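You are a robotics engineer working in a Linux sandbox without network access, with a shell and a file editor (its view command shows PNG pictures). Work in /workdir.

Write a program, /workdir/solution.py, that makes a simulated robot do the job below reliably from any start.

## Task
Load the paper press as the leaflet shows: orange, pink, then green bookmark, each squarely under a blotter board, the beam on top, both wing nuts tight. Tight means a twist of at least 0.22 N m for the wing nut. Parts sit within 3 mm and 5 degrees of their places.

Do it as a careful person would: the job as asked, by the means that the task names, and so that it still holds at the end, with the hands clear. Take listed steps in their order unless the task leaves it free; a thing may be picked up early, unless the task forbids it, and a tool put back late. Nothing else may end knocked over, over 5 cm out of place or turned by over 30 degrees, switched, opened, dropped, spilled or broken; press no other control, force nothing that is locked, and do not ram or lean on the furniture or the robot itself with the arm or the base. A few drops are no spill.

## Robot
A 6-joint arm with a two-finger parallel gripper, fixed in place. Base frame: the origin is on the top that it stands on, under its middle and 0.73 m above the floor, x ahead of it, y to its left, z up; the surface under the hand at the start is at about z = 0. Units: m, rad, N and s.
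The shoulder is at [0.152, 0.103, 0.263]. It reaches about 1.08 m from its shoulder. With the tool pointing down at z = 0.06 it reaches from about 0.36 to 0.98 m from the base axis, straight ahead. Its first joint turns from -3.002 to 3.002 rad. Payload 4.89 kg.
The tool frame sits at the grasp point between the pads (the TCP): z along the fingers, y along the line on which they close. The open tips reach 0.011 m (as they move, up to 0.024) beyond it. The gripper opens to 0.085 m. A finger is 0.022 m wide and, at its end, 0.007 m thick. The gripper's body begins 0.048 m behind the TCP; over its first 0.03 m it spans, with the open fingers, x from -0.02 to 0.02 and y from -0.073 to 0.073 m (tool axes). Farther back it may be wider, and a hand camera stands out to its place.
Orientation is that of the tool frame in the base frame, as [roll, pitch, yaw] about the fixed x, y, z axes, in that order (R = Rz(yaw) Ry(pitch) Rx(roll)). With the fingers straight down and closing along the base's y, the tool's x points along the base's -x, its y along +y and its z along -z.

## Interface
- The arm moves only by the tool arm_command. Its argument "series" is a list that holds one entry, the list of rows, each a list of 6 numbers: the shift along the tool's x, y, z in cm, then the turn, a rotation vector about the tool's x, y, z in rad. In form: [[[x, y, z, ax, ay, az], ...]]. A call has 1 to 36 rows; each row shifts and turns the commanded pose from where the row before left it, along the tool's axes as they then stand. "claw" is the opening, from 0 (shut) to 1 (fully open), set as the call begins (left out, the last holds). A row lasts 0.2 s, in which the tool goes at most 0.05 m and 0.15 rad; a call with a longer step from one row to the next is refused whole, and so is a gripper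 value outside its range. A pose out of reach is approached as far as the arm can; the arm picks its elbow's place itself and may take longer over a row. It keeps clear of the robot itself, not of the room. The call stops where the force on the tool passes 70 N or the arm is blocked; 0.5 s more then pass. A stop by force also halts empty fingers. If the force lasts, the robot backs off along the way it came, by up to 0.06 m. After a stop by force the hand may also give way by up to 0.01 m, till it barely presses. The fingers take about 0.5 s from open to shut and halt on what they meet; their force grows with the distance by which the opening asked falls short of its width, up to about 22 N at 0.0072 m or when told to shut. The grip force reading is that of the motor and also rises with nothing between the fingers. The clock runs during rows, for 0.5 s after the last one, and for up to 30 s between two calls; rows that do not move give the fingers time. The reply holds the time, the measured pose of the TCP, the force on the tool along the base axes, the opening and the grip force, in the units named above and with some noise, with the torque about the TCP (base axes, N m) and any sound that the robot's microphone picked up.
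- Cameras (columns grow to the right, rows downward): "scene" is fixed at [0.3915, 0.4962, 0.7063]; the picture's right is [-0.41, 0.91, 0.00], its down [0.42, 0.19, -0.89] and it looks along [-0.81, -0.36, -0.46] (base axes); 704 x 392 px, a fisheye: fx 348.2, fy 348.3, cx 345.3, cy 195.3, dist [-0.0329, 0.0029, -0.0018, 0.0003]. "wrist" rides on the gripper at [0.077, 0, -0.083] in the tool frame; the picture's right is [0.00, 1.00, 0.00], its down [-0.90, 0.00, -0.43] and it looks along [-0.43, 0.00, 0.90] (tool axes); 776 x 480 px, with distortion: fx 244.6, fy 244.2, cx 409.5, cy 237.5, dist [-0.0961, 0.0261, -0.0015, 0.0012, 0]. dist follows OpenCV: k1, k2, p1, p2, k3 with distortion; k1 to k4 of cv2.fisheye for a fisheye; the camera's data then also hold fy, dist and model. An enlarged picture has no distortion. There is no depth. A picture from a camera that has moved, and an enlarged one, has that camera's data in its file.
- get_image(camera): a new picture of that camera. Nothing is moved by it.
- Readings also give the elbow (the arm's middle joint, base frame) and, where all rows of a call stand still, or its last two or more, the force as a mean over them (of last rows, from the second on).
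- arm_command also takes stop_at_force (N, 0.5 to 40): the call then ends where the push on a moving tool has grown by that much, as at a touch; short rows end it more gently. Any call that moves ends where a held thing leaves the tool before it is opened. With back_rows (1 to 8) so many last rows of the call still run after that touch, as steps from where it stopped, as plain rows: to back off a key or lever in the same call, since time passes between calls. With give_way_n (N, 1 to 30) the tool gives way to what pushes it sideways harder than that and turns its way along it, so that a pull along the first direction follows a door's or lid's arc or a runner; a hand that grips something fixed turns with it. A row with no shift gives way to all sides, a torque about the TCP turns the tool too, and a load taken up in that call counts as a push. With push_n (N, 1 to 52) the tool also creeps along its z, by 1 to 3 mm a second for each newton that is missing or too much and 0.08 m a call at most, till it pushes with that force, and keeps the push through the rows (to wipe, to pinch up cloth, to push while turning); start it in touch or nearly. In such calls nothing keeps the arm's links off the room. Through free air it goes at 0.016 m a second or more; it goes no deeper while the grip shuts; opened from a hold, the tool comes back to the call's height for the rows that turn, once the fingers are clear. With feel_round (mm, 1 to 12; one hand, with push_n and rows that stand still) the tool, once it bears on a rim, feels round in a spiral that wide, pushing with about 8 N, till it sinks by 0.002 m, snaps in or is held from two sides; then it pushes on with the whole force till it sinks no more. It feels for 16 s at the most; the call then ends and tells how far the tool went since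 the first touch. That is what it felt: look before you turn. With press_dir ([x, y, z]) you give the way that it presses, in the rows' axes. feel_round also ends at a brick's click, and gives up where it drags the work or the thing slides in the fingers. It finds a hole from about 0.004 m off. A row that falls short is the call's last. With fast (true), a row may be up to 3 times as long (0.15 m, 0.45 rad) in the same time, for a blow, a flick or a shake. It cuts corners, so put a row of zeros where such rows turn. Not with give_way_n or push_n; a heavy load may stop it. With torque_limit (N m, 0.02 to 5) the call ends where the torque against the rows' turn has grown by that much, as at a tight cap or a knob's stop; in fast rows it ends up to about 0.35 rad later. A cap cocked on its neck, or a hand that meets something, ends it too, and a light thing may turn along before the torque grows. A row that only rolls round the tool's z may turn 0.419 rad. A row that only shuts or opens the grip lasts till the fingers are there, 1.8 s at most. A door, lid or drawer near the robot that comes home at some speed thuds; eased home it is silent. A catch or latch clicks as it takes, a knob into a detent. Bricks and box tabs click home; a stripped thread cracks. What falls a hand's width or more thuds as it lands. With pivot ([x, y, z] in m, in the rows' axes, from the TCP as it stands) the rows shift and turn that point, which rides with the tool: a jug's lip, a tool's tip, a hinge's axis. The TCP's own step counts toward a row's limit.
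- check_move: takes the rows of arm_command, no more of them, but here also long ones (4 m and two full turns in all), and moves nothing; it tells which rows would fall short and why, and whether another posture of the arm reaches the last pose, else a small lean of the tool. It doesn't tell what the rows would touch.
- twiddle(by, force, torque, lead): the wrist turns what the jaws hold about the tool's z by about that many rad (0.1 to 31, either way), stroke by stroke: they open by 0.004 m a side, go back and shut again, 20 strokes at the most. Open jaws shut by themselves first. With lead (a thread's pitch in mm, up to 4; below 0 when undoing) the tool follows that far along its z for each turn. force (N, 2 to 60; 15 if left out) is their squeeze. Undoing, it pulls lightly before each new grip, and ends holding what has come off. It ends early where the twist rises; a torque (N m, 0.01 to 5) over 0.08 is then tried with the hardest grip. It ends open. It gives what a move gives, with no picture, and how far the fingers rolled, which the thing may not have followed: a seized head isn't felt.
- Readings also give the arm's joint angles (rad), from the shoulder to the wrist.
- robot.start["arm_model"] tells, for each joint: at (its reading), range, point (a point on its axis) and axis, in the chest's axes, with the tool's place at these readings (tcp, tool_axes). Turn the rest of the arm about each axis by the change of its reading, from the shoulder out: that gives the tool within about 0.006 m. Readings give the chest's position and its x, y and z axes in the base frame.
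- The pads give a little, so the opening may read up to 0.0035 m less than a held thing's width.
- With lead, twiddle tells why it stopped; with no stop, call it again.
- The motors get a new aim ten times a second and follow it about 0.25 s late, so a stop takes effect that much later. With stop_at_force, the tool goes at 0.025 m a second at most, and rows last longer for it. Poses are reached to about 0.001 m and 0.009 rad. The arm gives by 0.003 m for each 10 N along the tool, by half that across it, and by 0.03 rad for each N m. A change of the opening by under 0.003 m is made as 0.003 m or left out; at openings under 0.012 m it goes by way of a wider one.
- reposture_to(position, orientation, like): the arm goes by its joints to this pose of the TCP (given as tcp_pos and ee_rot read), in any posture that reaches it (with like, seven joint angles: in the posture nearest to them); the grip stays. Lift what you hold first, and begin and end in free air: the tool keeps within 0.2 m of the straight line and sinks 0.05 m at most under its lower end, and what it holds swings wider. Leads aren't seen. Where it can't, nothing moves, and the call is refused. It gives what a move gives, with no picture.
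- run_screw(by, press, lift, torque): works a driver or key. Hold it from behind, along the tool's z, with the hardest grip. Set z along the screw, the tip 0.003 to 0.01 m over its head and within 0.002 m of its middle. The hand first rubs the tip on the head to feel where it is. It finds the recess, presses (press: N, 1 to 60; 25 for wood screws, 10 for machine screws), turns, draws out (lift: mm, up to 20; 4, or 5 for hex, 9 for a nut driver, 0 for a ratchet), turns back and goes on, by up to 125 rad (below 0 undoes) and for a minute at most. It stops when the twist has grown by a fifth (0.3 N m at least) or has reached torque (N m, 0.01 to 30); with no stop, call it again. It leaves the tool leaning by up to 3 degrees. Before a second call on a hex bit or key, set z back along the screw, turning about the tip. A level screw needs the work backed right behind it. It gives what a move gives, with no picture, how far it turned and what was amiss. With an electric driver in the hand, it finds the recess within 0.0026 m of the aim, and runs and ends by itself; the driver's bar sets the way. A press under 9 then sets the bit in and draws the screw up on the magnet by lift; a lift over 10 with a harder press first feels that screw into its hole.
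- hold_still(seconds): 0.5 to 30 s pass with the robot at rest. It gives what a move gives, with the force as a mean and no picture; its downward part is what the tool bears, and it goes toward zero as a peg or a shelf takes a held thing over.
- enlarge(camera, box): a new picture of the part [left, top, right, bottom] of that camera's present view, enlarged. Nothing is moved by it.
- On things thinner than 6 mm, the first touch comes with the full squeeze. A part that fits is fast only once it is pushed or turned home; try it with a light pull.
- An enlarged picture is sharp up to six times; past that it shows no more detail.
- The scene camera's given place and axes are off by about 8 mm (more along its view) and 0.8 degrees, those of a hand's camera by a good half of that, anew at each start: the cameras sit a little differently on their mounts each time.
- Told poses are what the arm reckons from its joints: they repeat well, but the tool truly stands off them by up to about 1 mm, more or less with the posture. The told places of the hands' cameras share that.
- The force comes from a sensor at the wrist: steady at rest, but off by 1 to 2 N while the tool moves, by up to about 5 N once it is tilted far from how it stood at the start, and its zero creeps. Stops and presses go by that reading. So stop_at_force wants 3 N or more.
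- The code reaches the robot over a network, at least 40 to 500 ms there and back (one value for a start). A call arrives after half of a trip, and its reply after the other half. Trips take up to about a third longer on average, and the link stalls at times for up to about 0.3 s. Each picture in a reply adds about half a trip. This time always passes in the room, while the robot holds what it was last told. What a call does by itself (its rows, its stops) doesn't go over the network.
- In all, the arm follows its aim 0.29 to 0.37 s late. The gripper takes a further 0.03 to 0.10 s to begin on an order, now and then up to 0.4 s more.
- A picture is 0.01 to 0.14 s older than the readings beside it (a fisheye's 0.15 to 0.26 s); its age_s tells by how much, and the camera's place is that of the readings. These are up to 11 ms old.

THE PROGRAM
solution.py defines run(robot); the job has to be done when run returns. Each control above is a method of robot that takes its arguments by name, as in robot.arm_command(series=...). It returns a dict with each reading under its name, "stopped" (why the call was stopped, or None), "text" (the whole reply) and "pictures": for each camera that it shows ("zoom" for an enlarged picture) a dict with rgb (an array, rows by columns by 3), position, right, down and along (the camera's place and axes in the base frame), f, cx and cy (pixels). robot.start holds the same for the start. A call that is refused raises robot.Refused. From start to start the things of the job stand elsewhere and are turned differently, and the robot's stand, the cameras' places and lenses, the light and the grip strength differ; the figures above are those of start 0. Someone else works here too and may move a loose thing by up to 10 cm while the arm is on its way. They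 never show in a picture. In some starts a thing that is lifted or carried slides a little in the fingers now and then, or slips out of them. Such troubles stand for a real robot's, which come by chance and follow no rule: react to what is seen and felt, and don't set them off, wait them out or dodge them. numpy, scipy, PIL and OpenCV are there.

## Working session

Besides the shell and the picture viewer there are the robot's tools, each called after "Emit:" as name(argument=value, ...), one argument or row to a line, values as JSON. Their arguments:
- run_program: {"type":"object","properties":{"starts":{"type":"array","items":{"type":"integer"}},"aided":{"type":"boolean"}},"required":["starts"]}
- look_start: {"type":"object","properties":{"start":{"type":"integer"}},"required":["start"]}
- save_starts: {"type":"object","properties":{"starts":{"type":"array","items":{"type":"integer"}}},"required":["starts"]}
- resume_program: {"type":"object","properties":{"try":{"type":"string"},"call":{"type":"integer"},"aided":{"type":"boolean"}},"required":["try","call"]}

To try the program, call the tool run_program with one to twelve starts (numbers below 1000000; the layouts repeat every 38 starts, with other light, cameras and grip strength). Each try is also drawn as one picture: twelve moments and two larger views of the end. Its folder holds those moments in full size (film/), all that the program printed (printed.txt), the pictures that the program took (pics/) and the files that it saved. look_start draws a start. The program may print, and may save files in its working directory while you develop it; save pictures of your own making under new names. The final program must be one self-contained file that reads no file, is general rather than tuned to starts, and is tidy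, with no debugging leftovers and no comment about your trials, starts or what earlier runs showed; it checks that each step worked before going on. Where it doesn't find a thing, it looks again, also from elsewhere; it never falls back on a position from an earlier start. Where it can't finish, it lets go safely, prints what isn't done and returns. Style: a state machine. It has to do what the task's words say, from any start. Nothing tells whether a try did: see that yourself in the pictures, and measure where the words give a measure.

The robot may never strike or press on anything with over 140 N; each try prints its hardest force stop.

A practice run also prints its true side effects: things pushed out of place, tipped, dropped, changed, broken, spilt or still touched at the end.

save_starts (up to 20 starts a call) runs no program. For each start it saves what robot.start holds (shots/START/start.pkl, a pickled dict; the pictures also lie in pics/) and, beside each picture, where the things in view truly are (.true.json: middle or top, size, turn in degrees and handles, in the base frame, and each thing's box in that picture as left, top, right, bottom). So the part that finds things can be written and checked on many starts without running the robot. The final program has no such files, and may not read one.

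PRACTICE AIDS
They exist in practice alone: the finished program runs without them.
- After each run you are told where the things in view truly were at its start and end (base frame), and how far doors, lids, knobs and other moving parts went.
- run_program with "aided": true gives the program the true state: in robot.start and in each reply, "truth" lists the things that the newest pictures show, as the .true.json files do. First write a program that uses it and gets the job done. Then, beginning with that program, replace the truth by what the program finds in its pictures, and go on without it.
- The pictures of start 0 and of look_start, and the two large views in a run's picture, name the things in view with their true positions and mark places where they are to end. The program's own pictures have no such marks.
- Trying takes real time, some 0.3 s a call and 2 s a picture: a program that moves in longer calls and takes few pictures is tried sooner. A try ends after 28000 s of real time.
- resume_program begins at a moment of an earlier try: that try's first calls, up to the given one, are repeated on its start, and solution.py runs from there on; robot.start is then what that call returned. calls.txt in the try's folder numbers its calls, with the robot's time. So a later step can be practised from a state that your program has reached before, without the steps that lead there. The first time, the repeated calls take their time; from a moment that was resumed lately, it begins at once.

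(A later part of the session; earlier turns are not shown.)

```bash
cd /workdir && cat src/20_vision.py
```

```text
# ---------------------------------------------------------------- pictures

class Camera:
    """What is learnt about the hand camera: its error on the mount, its colour cast,
    and the offset of its told places from the tool's readings."""

    def __init__(self):
        self.mount, self.cast, self.offset = np.zeros(6), np.zeros(3), np.zeros(3)
        self.terms, self.gaps = 0.2 * np.eye(5)[:2], np.zeros(2)

    def compare(self, position, tool):
        """Takes note of a told place; gives how far the tool has crept since its reading."""
        self.terms = np.vstack([self.terms, np.hstack([np.eye(3)[:, :2], tool[:3, :3]])])
        self.gaps = np.append(self.gaps, position - tool[:3, 3])
        solution = np.linalg.lstsq(self.terms, self.gaps, rcond=None)[0]
        self.offset[:2] = solution[:2]
        return self.gaps[-3:] - self.terms[-3:] @ solution


class View:
    """One picture of the hand camera, with the tool's pose when it was taken."""

    def __init__(self, picture, camera, tool, opening):
        self.camera, self.tool = camera, tool
        self.rgb = np.asarray(picture["rgb"], np.float32)
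        left, _, right = np.linalg.svd(np.array([picture[k] for k in ("right", "down", "along")]).T)
        self.told = pose(picture["position"], left @ right)
        self.focal = np.array([picture["f"], picture.get("fy", picture["f"])], float)
        self.centre = np.array([picture["cx"], picture["cy"]], float) - 0.5
        self.dist = picture.get("dist")
        self.hidden = np.zeros(self.rgb.shape[:2], np.uint8)
        for low, high in hand_boxes(opening)[:-1]:
            self.hide(apply(tool, box_corners(low, high)))

    @property
    def frame(self):
        return nudged(shifted(self.told, -self.camera.offset), self.camera.mount)

    def project(self, points):
        local = apply(inverse(self.frame), points)
        xy = np.clip(local[..., :2] / np.maximum(local[..., 2:], 1e-3), -4, 4)
        if self.dist is not None:
            k1, k2, p1, p2, k3 = self.dist
            x, y = xy[..., 0], xy[..., 1]
            r2 = x * x + y * y
            gain = 1 + r2 * (k1 + r2 * (k2 + r2 * k3))
            xy = np.stack([x * gain + 2 * p1 * x * y + p2 * (r2 + 2 * x * x),
                           y * gain + p1 * (r2 + 2 * y * y) + 2 * p2 * x * y], -1)
        return xy * self.focal + self.centre

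    def sample(self, image, pixels):
        grid = np.asarray(pixels, np.float32).reshape(len(pixels), -1, 2)
        values = cv2.remap(image, grid, None, cv2.INTER_LINEAR, borderMode=cv2.BORDER_REPLICATE)
        return values.reshape(pixels.shape[:-1] + image.shape[2:])

    def hide(self, points):
        """Marks what a convex body covers in the picture."""
        blends = np.linspace(0, 1, 5)[:, None, None, None]
        points = (points[:, None] * blends + points[None] * (1 - blends)).reshape(-1, 3)
        hull = cv2.convexHull(np.round(self.project(points)).astype(np.int32))
        cv2.fillConvexPoly(self.hidden, hull, 1)
        cv2.polylines(self.hidden, [hull], True, 1, 5)

    def sees(self, pixels, margin=3):
        height, width = self.hidden.shape
        inside = ((pixels >= margin) & (pixels <= (width - 1 - margin, height - 1 - margin))).all(-1)
        index = np.clip(np.round(pixels), 0, (width - 1, height - 1)).astype(int)
        return inside & (self.hidden[index[..., 1], index[..., 0]] == 0)

    def colour(self, rgb):
        """Logarithmic colour without the camera's cast."""
        return np.log(rgb + 8) - self.camera.cast

    def from_above(self, middle, half, height, step):
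        """The plane at that height, redrawn as a map: colours, what is seen, the points."""
        xs, ys = (np.arange(c - h, c + h, step) for c, h in zip(middle[:2], np.broadcast_to(half, 2)))
        points = np.stack([*np.meshgrid(xs, ys), np.full((len(ys), len(xs)), height)], -1)
        pixels = self.project(points)
        blur = 0.45 * step * self.focal[0] / max(self.frame[2, 3] - height, 0.05)
        smooth = cv2.GaussianBlur(self.rgb, (0, 0), max(blur, 0.5))
        return self.sample(smooth, pixels), self.sees(pixels), points


# ---------------------------------------------------------------- edge models

STEP, LINE = 0, 1


class Edges:
    """Points on a flat part's edges, each with the way off the part's face, its sort
    (a step in colour or a printed line) and the side or hole that it belongs to."""

    def __init__(self):
        self.rows, self.groups = [], 0

    def add(self, points, ways, sort, span):
        for point, way in zip(points, ways):
            self.rows.append((*point, *way, sort, span, self.groups))
        self.groups += 1
        table = np.array(self.rows)
        self.points, self.ways = table[:, :3], table[:, 3:6]
        self.sort, self.span, self.group = table[:, 6], table[:, 7], table[:, 8].astype(int)
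        return self

    def rectangle(self, length, width, sort=STEP):
        for way, along, reach, run, count in ((Y, X, width, length, 22), (X, Y, length, width, 10)):
            steps = np.linspace(-1, 1, count)[:, None] * (run / 2 - 0.005)
            for side in (-1, 1):
                self.add(side * way * reach / 2 + steps * along, [side * way] * count, sort, 1.8)
        return self

    def circles(self, x, y, z, radius, outward):
        rays = rays_at(np.arange(12) * np.pi / 6)
        for side in (-1, 1):
            self.add((side * x, y, z) + radius * rays, rays if outward else -rays, STEP, 0.4)
        return self

    def seen_in(self, view, frame):
        """The points, their pixels, the normals there and the pixels for each mm."""
        world, ways = apply(frame, self.points), self.ways @ frame[:3, :3].T
        pixels = view.project(world)
        along = view.project(world + MM * np.cross(frame[:3, 2], ways)) - pixels
        across = view.project(world + MM * ways) - pixels
        normals = unit(along[:, ::-1] * (1, -1))
        scale = (across * normals).sum(1)
        return (self.points, pixels, normals * np.sign(scale)[:, None], np.abs(scale) + 1e-6,
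                along * self.span[:, None], self.sort, self.group)


MODEL = {kind: Edges().rectangle(*SIZE[kind][:2]) for kind in SIZE}
MODEL["base"] = Edges().rectangle(0.2484, 0.0886).rectangle(*OUTLINE, LINE)     # its edges are rounded
MODEL["board"].rectangle(*OUTLINE, LINE).circles(STUD_X, 0, 0, HOLE_R, False)
MODEL["beam"].circles(STUD_X, 0, 0, HOLE_R, False)
MODEL["outline"] = Edges().rectangle(*OUTLINE, LINE)


class PressEdges(Edges):
    """The base's rim, as far as a stack of that height leaves it in sight, and the tops of the studs."""

    def __init__(self, height):
        super().__init__()
        self.height = height
        self.rectangle(0.2484, 0.0886).circles(STUD_X, 0, STUD_TOP, 0.00305, True)

    def seen_in(self, view, frame):
        eye = apply(inverse(frame), view.frame[:3, 3])
        hidden = np.zeros(len(self.points), bool)
        for z in np.linspace(0, self.height, 6):
            passing = self.points + (eye - self.points) * z / eye[2]
            hidden |= (np.abs(passing[:, :2]) < (0.117, 0.031 if z < 0.032 else 0.025)).all(1)
        hidden &= self.points[:, 2] == 0
        return tuple(column[~hidden] for column in super().seen_in(view, frame))


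class Matches:
    """Where the edges of a model are found in one picture, within reach (mm) of a pose."""

    def __init__(self, view, model, frame, reach):
        self.view = view
        self.points, pixels, self.normals, self.scale, along, sort, self.group = model.seen_in(view, frame)
        self.visible = view.sees(pixels)
        window = np.maximum(reach * self.scale, 1.5)
        limit = np.ceil(window[self.visible].max(initial=2)) + 8
        steps = np.arange(-limit, limit + 0.1, 0.5)
        grid = (pixels[:, None, None] + steps[:, None, None] * self.normals[:, None, None]
                + np.linspace(-1, 1, 5)[:, None] * along[:, None, None])
        profile = view.sample(view.rgb, grid).mean(2)
        profile = cv2.GaussianBlur(profile, (9, 1), 1.5)
        light = profile.mean(2)
        slope = np.gradient(profile, axis=1) * 2
        change = np.sqrt(slope.mean(2) ** 2 + 5 * slope.var(2))
        side = int(np.clip(2.4 * np.median(self.scale), 4, 10))
        valley = np.minimum(np.roll(light, side, 1), np.roll(light, -side, 1)) - light
        is_line = (sort == LINE)[:, None]
        response = np.where(is_line, -light, change)
        strength = np.where(is_line, valley / 2, change)
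        peak = (response >= np.roll(response, 1, 1)) & (response > np.roll(response, -1, 1))
        strength = np.where(peak & (np.abs(steps) <= window[:, None]), strength, 0)
        floor = 0.8 + 0.008 * light[:, len(steps) // 2]
        share = np.where(is_line, 0.8, 0.45)
        good = strength >= np.maximum(share * strength.max(1, keepdims=True), floor[:, None])
        first = np.clip(good.argmax(1), 1, len(steps) - 2)
        a, b, c = (response[np.arange(len(first)), first + k] for k in (-1, 0, 1))
        offset = steps[first] + 0.25 * (a - c) / np.minimum(a - 2 * b + c, -1e-6)
        self.found = self.visible & good.any(1)
        self.targets = pixels + np.where(self.found, offset, 0)[:, None] * self.normals

    def errors(self, frame):
        """How far each edge point lies off its find, in pixels."""
        return ((self.view.project(apply(frame, self.points)) - self.targets) * self.normals).sum(1)

    def agree(self, frame, tolerance=0.5):
        return self.found & (np.abs(self.errors(frame)) < np.maximum(tolerance * self.scale, 0.9))


def robust_solve(errors_of, spreads, softness, rounds=4):
    """Parameters that make the errors small.  spreads tell how far each may stray from 0;
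    errors well beyond softness count as outliers."""
    spreads = np.asarray(spreads, float)
    x, free = np.zeros(len(spreads)), np.flatnonzero(spreads)
    errors = errors_of(x)
    jacobian = np.stack([(errors_of(1e-5 * np.eye(len(x))[i]) - errors) / 1e-5 for i in free], 1)
    for _ in range(rounds):
        weights = 1 / (1 + (errors / softness) ** 2) ** 2
        normal = jacobian.T @ (jacobian * weights[:, None]) + np.diag(spreads[free] ** -2.0)
        x[free] -= np.linalg.solve(normal, jacobian.T @ (weights * errors) + x[free] / spreads[free] ** 2)
        errors = errors_of(x)
    return x


LYING = (0.02, 0.02, 0, 0, 0, 0.2)              # slides and turns in its plane only
LEVEL = (0.02, 0.02, 0.01, 0, 0, 0.2)           # and may lie higher or lower
FREE = (0.02, 0.02, 0.01, 0.1, 0.1, 0.2)
HELD = (0.02, 0.005, 0.01, 0.005, 0.1, 0.05)    # the pads leave it little room to roll


class Fit:
    """A model laid on the pictures, with the share of its edges that they bear out."""

    def __init__(self, views, model, frame, freedom, reaches=(5, 3, 1.5, 1)):
        for reach in reaches:
            matches = [Matches(view, model, frame, reach) for view in views]
            softness = np.concatenate([np.maximum(0.5 * reach * m.scale, 0.7)[m.found] for m in matches])
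            if len(softness) < 12:
                break
            frame = nudged(frame, robust_solve(
                lambda x: np.concatenate([m.errors(nudged(frame, x))[m.found] for m in matches]),
                freedom, softness))
        self.frame = frame
        self.matches = [Matches(view, model, frame, 1.2) for view in views]
        visible = np.concatenate([m.visible for m in self.matches])
        agree = np.concatenate([m.agree(frame) for m in self.matches])
        group = np.concatenate([m.group for m in self.matches])
        self.seen = visible.mean() if len(visible) else 0.0
        self.score = agree.sum() / max(visible.sum(), 1)
        counts = np.bincount(group, visible)
        shares = np.bincount(group, agree) / np.maximum(counts, 1)
        self.sides, self.rim = shares[counts > 4], shares[:4][counts[:4] > 4]


# ---------------------------------------------------------------- finding flat parts

def edge_field(rgb, seen):
    """Edge strength (0 to 1) times the doubled direction of the edge, as two planes."""
    colour = np.log(rgb + 12)
    colour = 3 * colour - 2 * colour.mean(2, keepdims=True)
    dx, dy = (cv2.Sobel(colour, cv2.CV_32F, i, 1 - i) / 8 for i in (1, 0))
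    field = np.stack([(dx * dx - dy * dy).mean(2), (2 * dx * dy).mean(2)], -1)
    field /= (dx * dx + dy * dy).mean(2)[..., None] + 0.025 ** 2
    field *= cv2.erode(seen.astype(np.uint8), np.ones((3, 3)))[..., None]
    return cv2.GaussianBlur(field, (0, 0), 1.0)


def search(view, model, middle, half, height, count):
    """Likely poses of a part that lies flat at about that height, the best first."""
    step = 0.002
    rgb, seen, points = view.from_above(middle, np.add(half, 0.13), height, step)
    field = edge_field(rgb, seen)
    size = [cv2.getOptimalDFTSize(n + 70) for n in seen.shape]
    spectrum = np.fft.fft2(field[..., 0] + 1j * field[..., 1], size)
    weight = 1 / np.sqrt(np.bincount(model.group))[model.group]
    best, best_yaw = np.full(seen.shape, -1.0), np.zeros(seen.shape)
    for yaw in np.radians(np.arange(0, 180, 2.5)):
        rotation = turn(Z * yaw)
        spots = np.round(model.points @ rotation.T / step).astype(int)
        ways = model.ways @ rotation.T
        pattern = np.zeros(size, np.complex64)
        np.add.at(pattern, (spots[:, 1], spots[:, 0]), weight * (ways[:, 0] + 1j * ways[:, 1]) ** 2)
        score = np.fft.ifft2(spectrum * np.fft.fft2(pattern).conj()).real[:seen.shape[0], :seen.shape[1]]
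        best_yaw[score > best] = yaw
        best = np.maximum(best, score)
    best[(np.abs(points[..., :2] - middle[:2]) > half).any(-1)] = -1
    poses = []
    for _ in range(count):
        row, column = np.unravel_index(best.argmax(), best.shape)
        poses.append(flat_pose(points[row, column], best_yaw[row, column]))
        cv2.circle(best, (int(column), int(row)), 5, -1, -1)
    return poses


def bookmark_kind(colours):
    """The bookmark that most of these logarithmic colours speak for, or None."""
    red, green, blue = colours.T
    votes = {"green": (green - red > 0.06) & (2 * green - red - blue > 0.1),
             "pink": (red - green > 0.06) & (blue - green > 0.04),
             "orange": (red - green > -0.02) & (red - blue > 0.35) & (green - blue > 0.15)}
    kind = max(votes, key=lambda name: votes[name].sum())
    not_glaring = (colours.min(1) < np.log(205)).sum()
    return kind if votes[kind].sum() > max(0.4 * not_glaring, 3) else None


def face_colours(view, frame, xs, ys):
    """The colours that the picture shows at a grid of points on a part's top face."""
    pixels = view.project(apply(frame, [(x, y, 0) for x in xs for y in ys]))
    return view.colour(view.sample(view.rgb, pixels)[view.sees(pixels)])


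def looks_like(kind, view, frame):
    """Whether the colours inside a fitted outline are those of that kind of part."""
    face = face_colours(view, frame, np.linspace(-0.068, 0.068, 15), np.linspace(-0.018, 0.018, 5))
    if len(face) < 15:
        return False
    if kind in BOOKMARKS:
        return bookmark_kind(face) == kind
    if kind in ("base", "board"):
        return np.median(face[:, 2] - face[:, 0]) > -0.15 and bookmark_kind(face) is None
    return kind != "beam" or np.median(face[:, 0] - face[:, 1]) > -0.03


def has_holes(view, frame):
    """Whether the picture is dark where a board or the beam has its holes."""
    spots = np.array([-0.0015, 0, 0.0015])
    ends = [(face_colours(view, frame, x + spots, spots), face_colours(view, frame, x + spots, (-0.012, 0.012)))
            for x in (-STUD_X, STUD_X)]
    return all(np.median(hole) < np.median(wood) - 0.2 for hole, wood in ends if len(hole) and len(wood))


def convincing(kind, view, fit):
    if fit.seen < 0.5 or len(fit.rim) < 3 or not looks_like(kind, view, fit.frame):
        return False
    if kind in BOOKMARKS:
        return fit.score > 0.72 and fit.rim.min() > 0.3
    outlined = (fit.rim < 0.3).sum() <= 1 and (fit.score > 0.6 or fit.rim.mean() > 0.8)
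    return outlined and (kind == "base" or has_holes(view, fit.frame) or (kind == "board" and fit.score > 0.78))


def fit_part(views, kind, seed):
    """A flat part fitted from a seed: level where that suits the pictures, else aslant."""
    level = Fit(views, MODEL[kind], seed, LEVEL)
    if level.score > 0.88 or kind == "base":
        return level
    starts = [level.frame] + [seed @ pose(rotation=turn(X * roll)) for roll in (0.6, -0.6, 0.3, -0.3)]
    aslant = max((Fit(views, MODEL[kind], start, FREE, (8, 5, 5, 3, 1.5, 1)) for start in starts), key=lambda fit: fit.score)
    return aslant if aslant.score > level.score + 0.1 else level


def find_parts(view, kind, middle, half, heights):
    """All parts of a kind that the picture shows around a place, the clearest first."""
    fits = [fit_part([view], kind, seed) for height in heights
            for seed in search(view, MODEL[kind], np.asarray(middle), half, height, 12)
            if looks_like(kind, view, seed)]
    distinct = []
    for fit in sorted(fits, key=lambda fit: -fit.score):
        if (convincing(kind, view, fit) and -0.006 < fit.frame[2, 3] < 0.11
                and all(apart(fit.frame, other) > 0.025 for other in distinct)):
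            distinct.append(same_way_round(fit.frame))
    return distinct


def colour_cast(view, middle):
    """The camera's colour cast, taken from the grey top around a place."""
    rgb, seen, _ = view.from_above(middle, (0.3, 0.4), 0, 0.004)
    colour = np.log(rgb[seen] + 8)
    return np.median(colour - colour.mean(1, keepdims=True), 0)


def calibrate(camera, views, frame):
    """Finds the camera's error on its mount from pictures of the base's printed outline taken
    from several sides.  Gives the base's pose, or None where the pictures disagree."""
    matches, height = [], SIZE["base"][2]
    for view in views:
        seeds = search(view, MODEL["base"], frame[:3, 3], 0.03, height, 4)
        seeds = [Fit([view], MODEL["base"], same_way_round(seed, frame[:3, 0]), FREE, (8, 5, 3)).frame
                 for seed in seeds]
        best = max((Fit([view], MODEL["outline"], seed, FREE, (3, 1.5, 1)) for seed in seeds),
                   key=lambda fit: fit.score)
        if best.score > 0.8 and best.seen > 0.8 and best.sides.min() > 0.5:
            matches += best.matches
    if len(matches) < len(views) - 1:
        return None
    spreads = np.array([0.02, 0.02, 0.03, 0.04, 0.04, 0.04, 0.1, 0.1, 0.0005, 0, 0, 0.5])
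    for softness in (50, 10, 2, 1, 1):
        mount = camera.mount.copy()
        frame = pose((*frame[:2, 3], height), frame[:3, :3])

        def errors_of(x):
            camera.mount = mount + x[:6]
            return np.concatenate([m.errors(nudged(frame, x[6:]))[m.found] for m in matches])

        x = robust_solve(errors_of, spreads, softness)
        camera.mount, frame = mount + x[:6], nudged(frame, x[6:])
    return frame if all(m.agree(frame, 0.8).mean() > 0.7 for m in matches) else None
```

```bash
cd /workdir && cat src/30_nuts.py src/40_arm.py
```

```text
# ---------------------------------------------------------------- finding wing nuts

def nut_pieces():
    """The corners of the nut's three convex pieces: the hub and the two wings."""
    angles = np.arange(28) * np.pi / 14
    hub = [(r * np.cos(a), r * np.sin(a), z) for a in angles for r, z in ((HUB_R, 0), (HUB_R - 0.0003, HUB_H))]
    wings = [[(side * x, y, z) for x, z in WING for y in (-WING_T / 2, WING_T / 2)] for side in (-1, 1)]
    return [np.array(piece) for piece in (hub, *wings)]


NUT_PIECES = nut_pieces()
NUT_POINTS = np.vstack(NUT_PIECES)


class NutOutline:
    """The edge model of a nut: its silhouette, which depends on the view."""

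    @staticmethod
    def seen_in(view, frame):
        scale = view.focal[0] * MM / apply(inverse(view.frame), frame[:3, 3])[2]
        corners = [view.project(apply(frame, piece)).astype(np.float32) for piece in NUT_PIECES]
        orders = [cv2.convexHull(c, returnPoints=False).ravel() for c in corners]
        points, normals, groups = [], [], []
        for k, (piece, flat, order) in enumerate(zip(NUT_PIECES, corners, orders)):
            ring = np.append(order, order[0])
            runs = np.diff(flat[ring], axis=0)
            ends = np.append(0, np.cumsum(np.linalg.norm(runs, axis=1)))
            for at in np.arange(0.3 * scale, ends[-1], 1.2 * scale):
                i = np.searchsorted(ends, at) - 1
                share = (at - ends[i]) / (ends[i + 1] - ends[i])
                pixel = flat[ring[i]] + share * runs[i]
                if all(cv2.pointPolygonTest(corners[j][orders[j]], tuple(map(float, pixel)), True) < -0.7 * scale
                       for j in range(3) if j != k):
                    normal = unit(runs[i][::-1] * (1, -1))
                    points.append(piece[ring[i]] * (1 - share) + piece[ring[i + 1]] * share)
                    normals.append(normal * np.sign(normal @ (pixel - flat.mean(0))))
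                    groups.append(k)
        points, normals = np.array(points), np.array(normals)
        return (points, view.project(apply(frame, points)), normals, np.full(len(points), scale),
                0.3 * scale * normals[:, ::-1] * (1, -1), np.full(len(points), STEP), np.array(groups))


def nut_top():
    """The edges of an upright nut that show from above: the hub's rim, the hole, the wings' ridges."""
    model = Edges()
    for start in (35, 215):
        rays = rays_at(np.radians(start + np.linspace(0, 110, 8)))
        model.add(0.0089 * rays + HUB_H * Z, rays, STEP, 0.4)
    rays = rays_at(np.arange(14) * np.pi / 7)
    model.add(0.0042 * rays + HUB_H * Z, -rays, STEP, 0.3)
    ridge = MM * np.array([(12.5, 21.5), (14, 22), (15.5, 22), (17, 22), (18.5, 21.4)])
    for end, side in itertools.product((-1, 1), repeat=2):
        model.add([(end * x, side * 0.0017, z) for x, z in ridge], [side * Y] * len(ridge), STEP, 0.5)
    return model


NUT_TOP = nut_top()


def brass_map(view, scale):
    """How much each pixel looks like a nut (0 to 1): brass, or a small glare beside brass.
    scale gives the pixels for each mm."""
    rgb = cv2.GaussianBlur(view.rgb, (0, 0), np.clip(0.2 * scale, 0.7, 1.3))
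    red, green, blue = np.moveaxis(view.colour(rgb), -1, 0)
    yellow = np.minimum(2 * green - red - blue, 0.6 * (red - blue))
    brass = np.clip((yellow - 0.13) / 0.2, 0, 1) * np.clip((0.62 - (red - green)) / 0.08, 0, 1)
    brass[view.hidden > 0] = 0
    glare = np.clip((rgb[..., :2].min(2) - 228) / 12, 0, 1) * (rgb[..., 2] <= rgb[..., 0] + 4)
    count, labels, stats, _ = cv2.connectedComponentsWithStats((glare > 0).astype(np.uint8))
    beside = np.bincount(labels[cv2.dilate(brass, np.ones((7, 7))) > 0.3], minlength=count) > 0
    keep = beside & (stats[:, cv2.CC_STAT_AREA] < 520 * scale ** 2)
    return np.maximum(brass, glare * keep[labels]).astype(np.float32)


def brass_spots(view, middle, half, height):
    """Places where the picture shows a patch of brass of about a nut's size, the best first."""
    scale = view.focal[0] * MM / (view.frame[2, 3] - height)
    _, seen, points = view.from_above(middle, half, height, 0.002)
    brass = cv2.GaussianBlur(brass_map(view, scale), (0, 0), max(scale, 0.5))
    patch = view.sample(brass, view.project(points)) * seen
    area, wider = (4 * cv2.boxFilter(patch, -1, (n, n), normalize=False) for n in (19, 33))      # in square mm
    density = cv2.GaussianBlur(patch, (0, 0), 5)
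    merit = np.minimum(area, 400) - 1.5 * (wider - area)
    peaks = (density == cv2.dilate(density, np.ones((15, 15)))) & (area > 60) & (area < 750) & (merit > -150)
    return list(points[peaks][np.argsort(-merit[peaks])][:6])


class NutView:
    """A close picture reduced to the nut that lies nearest to a place."""

    def __init__(self, view, place):
        self.scale = view.focal[0] * MM / apply(inverse(view.frame), place)[2]
        brass = brass_map(view, self.scale)
        gap = np.ones((int(1.2 * self.scale) | 1,) * 2, np.uint8)
        joined = cv2.morphologyEx((brass > 0.5).astype(np.uint8), cv2.MORPH_CLOSE, gap)
        _, labels, stats, centres = cv2.connectedComponentsWithStats(joined)
        away = np.linalg.norm(centres - view.project(place), axis=1) / self.scale
        area = stats[:, cv2.CC_STAT_AREA] / self.scale ** 2
        merit = np.where((area > 40) & (area < 1300), area.clip(0, 300) - 8 * away, -np.inf)
        merit[0] = -np.inf
        self.valid = np.isfinite(merit.max())
        best = merit.argmax()
        near = (np.linalg.norm(centres - centres[best], axis=1) < 18 * self.scale) & (area > 10) & (area < 1300)
        near[0] = False
        self.mask = near[labels].astype(np.uint8)
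        self.view = copy.copy(view)
        self.view.rgb = np.dstack([200 * np.maximum(brass, cv2.erode(joined, np.ones((3, 3))))] * 3)
        self.shrink = min(1.0, 1.5 / self.scale)
        self.small, self.blind = (cv2.resize(m, None, fx=self.shrink, fy=self.shrink, interpolation=cv2.INTER_AREA) > 0
                                  for m in (self.mask, view.hidden))
        self.centre = np.argwhere(self.mask)[:, ::-1].mean(0) if self.valid else None

    def overlap(self, frame, centred=False):
        """The share of the silhouette of a nut at this pose that matches the picture."""
        drawn = np.zeros(self.small.shape, np.uint8)
        pixels = self.view.project(apply(frame, NUT_POINTS))
        if centred:
            pixels += self.centre - self.view.project(apply(frame, NUT_MIDDLE))
        corners = np.round(((pixels + 0.5) * self.shrink - 0.5) * 16).astype(np.int32)
        for piece in np.split(corners, np.cumsum([len(p) for p in NUT_PIECES])[:-1]):
            cv2.fillConvexPoly(drawn, cv2.convexHull(piece), 1, shift=4)
        drawn = (drawn > 0) & ~self.blind
        return (drawn & self.small).sum() / max((drawn | self.small).sum(), 1)


NUT_FREE = (0.01, 0.01, 0.01, 0.4, 0.4, 0.4)
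UPRIGHT = (0.01, 0.01, 0.01, 0, 0, 0.2)


def fit_nut(close, seeds, freedom=NUT_FREE, reaches=(4, 3, 2, 1.5, 1, 0.7)):
    """The best fit of a nut to close pictures from these seeds, or None."""
    views = [c.view for c in close]
    fits = [Fit(views, NutOutline, seed, freedom, reaches) for seed in seeds]
    for fit in fits:
        fit.overlap = np.mean([c.overlap(fit.frame) for c in close])
    best = max(fits, key=lambda fit: fit.score + fit.overlap)
    return best if best.score > 0.55 and best.overlap > 0.55 else None


def find_nut(views, place):
    """The pose of the nut that two or more close pictures show near a place, however it lies; or None."""
    close = [c for c in (NutView(view, place) for view in views) if c.valid]
    if len(close) < 2:
        return None
    place = place + robust_solve(
        lambda x: np.concatenate([c.view.project(place + x) - c.centre for c in close]), [0.03] * 3, 1e4)

    def likeliest(attitudes, count):
        turns = [turn(Z * yaw) @ turn(X * np.radians(tilt)) @ turn(Z * np.radians(spin))
                 for tilt, spins in attitudes for spin in spins for yaw in np.radians(np.arange(0, 360, 15))]
        guesses = [pose(place - rotation @ NUT_MIDDLE, rotation) for rotation in turns]
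        return sorted(guesses, key=lambda guess: sum(c.overlap(guess, centred=True) for c in close))[-count:]

    for guess in likeliest([(0, (0, 7.5))], 8)[::-2]:
        upright = Fit(views, NUT_TOP, guess, UPRIGHT, (3, 2, 1.5, 1, 0.7))
        if upright.score > 0.72:
            return upright.frame
    fit = fit_nut(close, likeliest([(0, [0]), (30, (0, 45, 90, 135)), (60, (0, 30, 60, 90, 120, 150)), (180, [0]),
                                    (90, (-45, -22, 0, 22, 45, 90)), (120, (-25, 0, 25, 90)), (150, (0, 90))], 8))
    return None if fit is None else fit.frame


# ---------------------------------------------------------------- the arm

class Setback(Exception):
    """A step did not work out; the state machine decides what follows."""


def heading_and_swing(frame):
    """Splits a tool pose into the heading of its x and its lean away from straight down."""
    heading = np.arctan2(frame[1, 0] + frame[0, 1], frame[0, 0] - frame[1, 1])
    return heading, rotvec_of(pointing_down(heading).T @ frame[:3, :3])


class Arm:
    """Moves the tool, works the gripper and takes pictures with the hand camera."""

    def __init__(self, robot):
        self.robot, self.camera = robot, Camera()
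        self.note(robot.start)
        self.aim = self.tool
        self.held = None        # the pose of a carried thing in the tool frame
        self.lost = None        # where a thing was when it last slipped
        model = robot.start["arm_model"]
        self.post = np.array(model["point"][0][:2])
        self.shoulder_height = robot.start["chest position"][2]
        self.side_offset = np.dot(model["axis"][1], np.subtract(model["tcp"], model["point"][0]))
        self.roll_zero = 0.0
        self.roll_zero = self.roll - self.roll_at(self.tool)
        self.first_view = self.view_of(robot.start)

    def note(self, reply):
        roll, pitch, yaw = reply["ee_rot"]
        self.tool = pose(reply["tcp_pos"], turn(Z * yaw) @ turn(Y * pitch) @ turn(X * roll))
        self.opening, self.squeeze = reply["gripper_width"], reply["grip_force"]
        self.force, self.torque = np.array(reply["ft_force"]), np.array(reply["wrist_torque"])
        self.roll, self.stopped, self.text = reply["joint angles"][-1], reply["stopped"], reply["text"]

    @property
    def holds(self):
        return self.squeeze > 3 and self.opening > 0.002

    @property
    def load(self):
        return self.tool @ self.held

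    def roll_at(self, frame):
        """About where the last joint stands with the tool at this pose."""
        wrist = apply(frame, (0, 0, -WRIST_BACK))[:2] - self.post
        bearing = np.arctan2(wrist[1], wrist[0]) - np.arcsin(min(self.side_offset / np.linalg.norm(wrist), 1))
        return wrap(bearing - heading_and_swing(frame)[0] + self.roll_zero)

    def rows(self, start, target, step=0.045, turn_step=0.14):
        """Rows along a straight line; the tool turns the way round that its last joint allows."""
        (heading, swing), (last_heading, last_swing) = heading_and_swing(start), heading_and_swing(target)
        unrolled = self.roll_at(start) - self.roll_at(target)
        spin = unrolled + wrap(last_heading - heading - unrolled)
        shift = target[:3, 3] - start[:3, 3]
        count = int(np.ceil(max(np.linalg.norm(shift) / step,
                                (abs(spin) + np.linalg.norm(last_swing - swing)) / turn_step, 1)))
        frames = [pose(start[:3, 3] + t * shift,
                       pointing_down(heading + t * spin) @ turn(swing + t * (last_swing - swing)))
                  for t in np.linspace(0, 1, count + 1)]
        return [change_between(a, b) for a, b in zip(frames, frames[1:])]

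    def path(self, targets, *limits):
        return [row for a, b in zip((self.aim, *targets), targets) for row in self.rows(a, b, *limits)]

    @staticmethod
    def series(rows):
        return [np.round(np.multiply(rows, (100, 100, 100, 1, 1, 1)), 6).tolist()]

    def command(self, rows, opening=None, **options):
        """Runs rows (in m and rad); tells whether they ran to their end."""
        if opening is not None:
            options["claw"] = float(np.clip(opening / FULL_OPENING, 0, 1))
        for first in range(0, len(rows), 36):
            part = rows[first:first + 36]
            self.note(self.robot.arm_command(series=self.series(part), **options))
            for row in part:
                self.aim = nudged(self.aim, row)
            # The joints settle in small steps, so small errors are only partly believed.
            shift, twist = np.split(change_between(self.aim, self.tool), 2)
            self.aim = nudged(self.aim, [*shift * (0.7 if np.linalg.norm(shift) < 0.0015 else 1),
                                         *twist * (0.25 if np.linalg.norm(twist) < 0.014 else 1)])
            if self.held is not None and (not self.holds or "left the tool" in self.text):
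                self.lost, self.held = self.load, None
                raise Setback("the held part slipped out of the fingers")
            if self.stopped or "out of reach" in self.text:
                return False
        return True

    def go(self, *targets, step=0.045, **options):
        return self.command(self.path(targets, step) + [STILL], **options)

    def reaches(self, *targets):
        """Whether the arm can go through these poses, asked without moving."""
        return "fall short" not in self.robot.check_move(series=self.series(self.path(targets, 0.2, 0.4)))["text"]

    def is_at(self, target, tolerance):
        shift, twist = np.split(change_between(self.tool, target), 2)
        return np.linalg.norm(shift) < tolerance and np.linalg.norm(twist) < 0.007 + 3 * tolerance

    def move(self, *targets, tolerance=0.003, slack=0.004, **options):
        """Goes through free air and corrects until the last pose is met; it may end off it by slack."""
        for _ in range(4):
            if not self.go(*targets, **options):
                if self.stopped:
                    raise Setback(self.stopped.split(";")[0])
                break
            targets = targets[-1:]
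            if self.is_at(targets[0], tolerance):
                return
        if not self.is_at(targets[-1], slack):
            raise Setback("a pose was not reached")

    def travel(self, target, **options):
        """Goes up, across above the studs, and down to a pose."""
        height = max(CLEAR_HEIGHT, min(self.tool[2, 3], target[2, 3]))
        over = [self.within_reach(shifted(frame, Z * (height - frame[2, 3])))
                for frame in (self.tool, target) if frame[2, 3] < height - 0.005]
        self.move(*over, target, **options)

    def visit(self, target, opening=None):
        """Goes to a place to look from, or near it."""
        self.travel(self.within_reach(target), slack=0.12, opening=opening)

    def way_in(self, grip):
        """The poses by which the open hand comes to a grip: from above, then along its fingers."""
        near = grip @ pose((0, 0, -0.04))
        return self.within_reach(shifted(near, 0.06 * Z)), near

    def can_come_to(self, grip):
        return abs(self.roll_at(grip)) < 2.95 and self.reaches(*self.way_in(grip), grip @ pose((0, 0, 0.001)))

    def come_to(self, grip, opening, short):
        """Goes most of the way to a grip."""
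        above, near = self.way_in(grip)
        self.travel(above, opening=opening)
        self.move(near, grip @ pose((0, 0, -short)), step=0.03, tolerance=0.0008)

    def lift(self, height, force=9):
        """Raises a gripped thing gently, and no further if it is caught."""
        if self.feel(shifted(self.tool, height * Z), force + max(self.force[2], 0), 0.005):
            raise Setback("the part is caught and cannot be lifted")

    def swing_toward(self, place):
        """Turns the arm round its post, which keeps the elbow off the robot's own mast."""
        offset = self.tool[:2, 3] - self.post
        self.move(shifted(self.tool, (*unit(place[:2] - self.post) * np.linalg.norm(offset) - offset, 0)))

    def feel(self, target, force=5.0, step=0.004):
        """Goes slowly toward a pose; tells whether something was touched on the way."""
        self.go(target, step=step, stop_at_force=force)
        return bool(self.stopped)

    def roll_by(self, angle, step=0.4, **options):
        """Turns the tool about its own axis; tells whether it got all the way."""
        count = int(np.ceil(abs(angle) / step))
        return self.command([(0, 0, 0, 0, 0, angle / max(count, 1))] * count + [STILL], **options)

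    def within_reach(self, frame):
        """The pose, moved in or out where the wrist would be too far from the post or too near."""
        wrist = apply(frame, (0, 0, -WRIST_BACK)) - (*self.post, self.shoulder_height)
        radius = np.linalg.norm(wrist[:2])
        farthest = 0.1 + np.sqrt(0.79 ** 2 - wrist[2] ** 2)
        return shifted(frame, unit(wrist * (1, 1, 0)) * (np.clip(radius, 0.295, farthest) - radius))

    def grip(self, opening):
        self.command([STILL] * 3, opening)

    def let_go(self, opening):
        self.held = None
        self.command([(0, 0, -0.0005, 0, 0, 0)])
        self.grip(opening)

    def view_of(self, reply):
        picture = reply["pictures"].get("zoom") or reply["pictures"]["wrist"]
        crept = self.camera.compare(picture["position"], self.tool)
        self.tool, self.aim = shifted(self.tool, crept), shifted(self.aim, crept)
        return View(picture, self.camera, self.tool, self.opening)

    def look(self):
        return self.view_of(self.robot.get_image(camera="wrist"))

    def zoom(self, points):
        """An enlarged picture that holds these points."""
        then = self.first_view
        pixels = then.project(apply(then.tool @ inverse(self.tool), points))
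        limit = np.array(then.rgb.shape[1::-1]) - 1
        low, high = np.clip(pixels.min(0) - 4, 0, limit - 80), np.clip(pixels.max(0) + 4, 80, limit)
        spare = np.maximum(80 - (high - low), 0) / 2
        box = np.concatenate([np.maximum(low - spare, 0), np.minimum(high + spare, limit)])
        return self.view_of(self.robot.enlarge(camera="wrist", box=[int(v) for v in box]))
```

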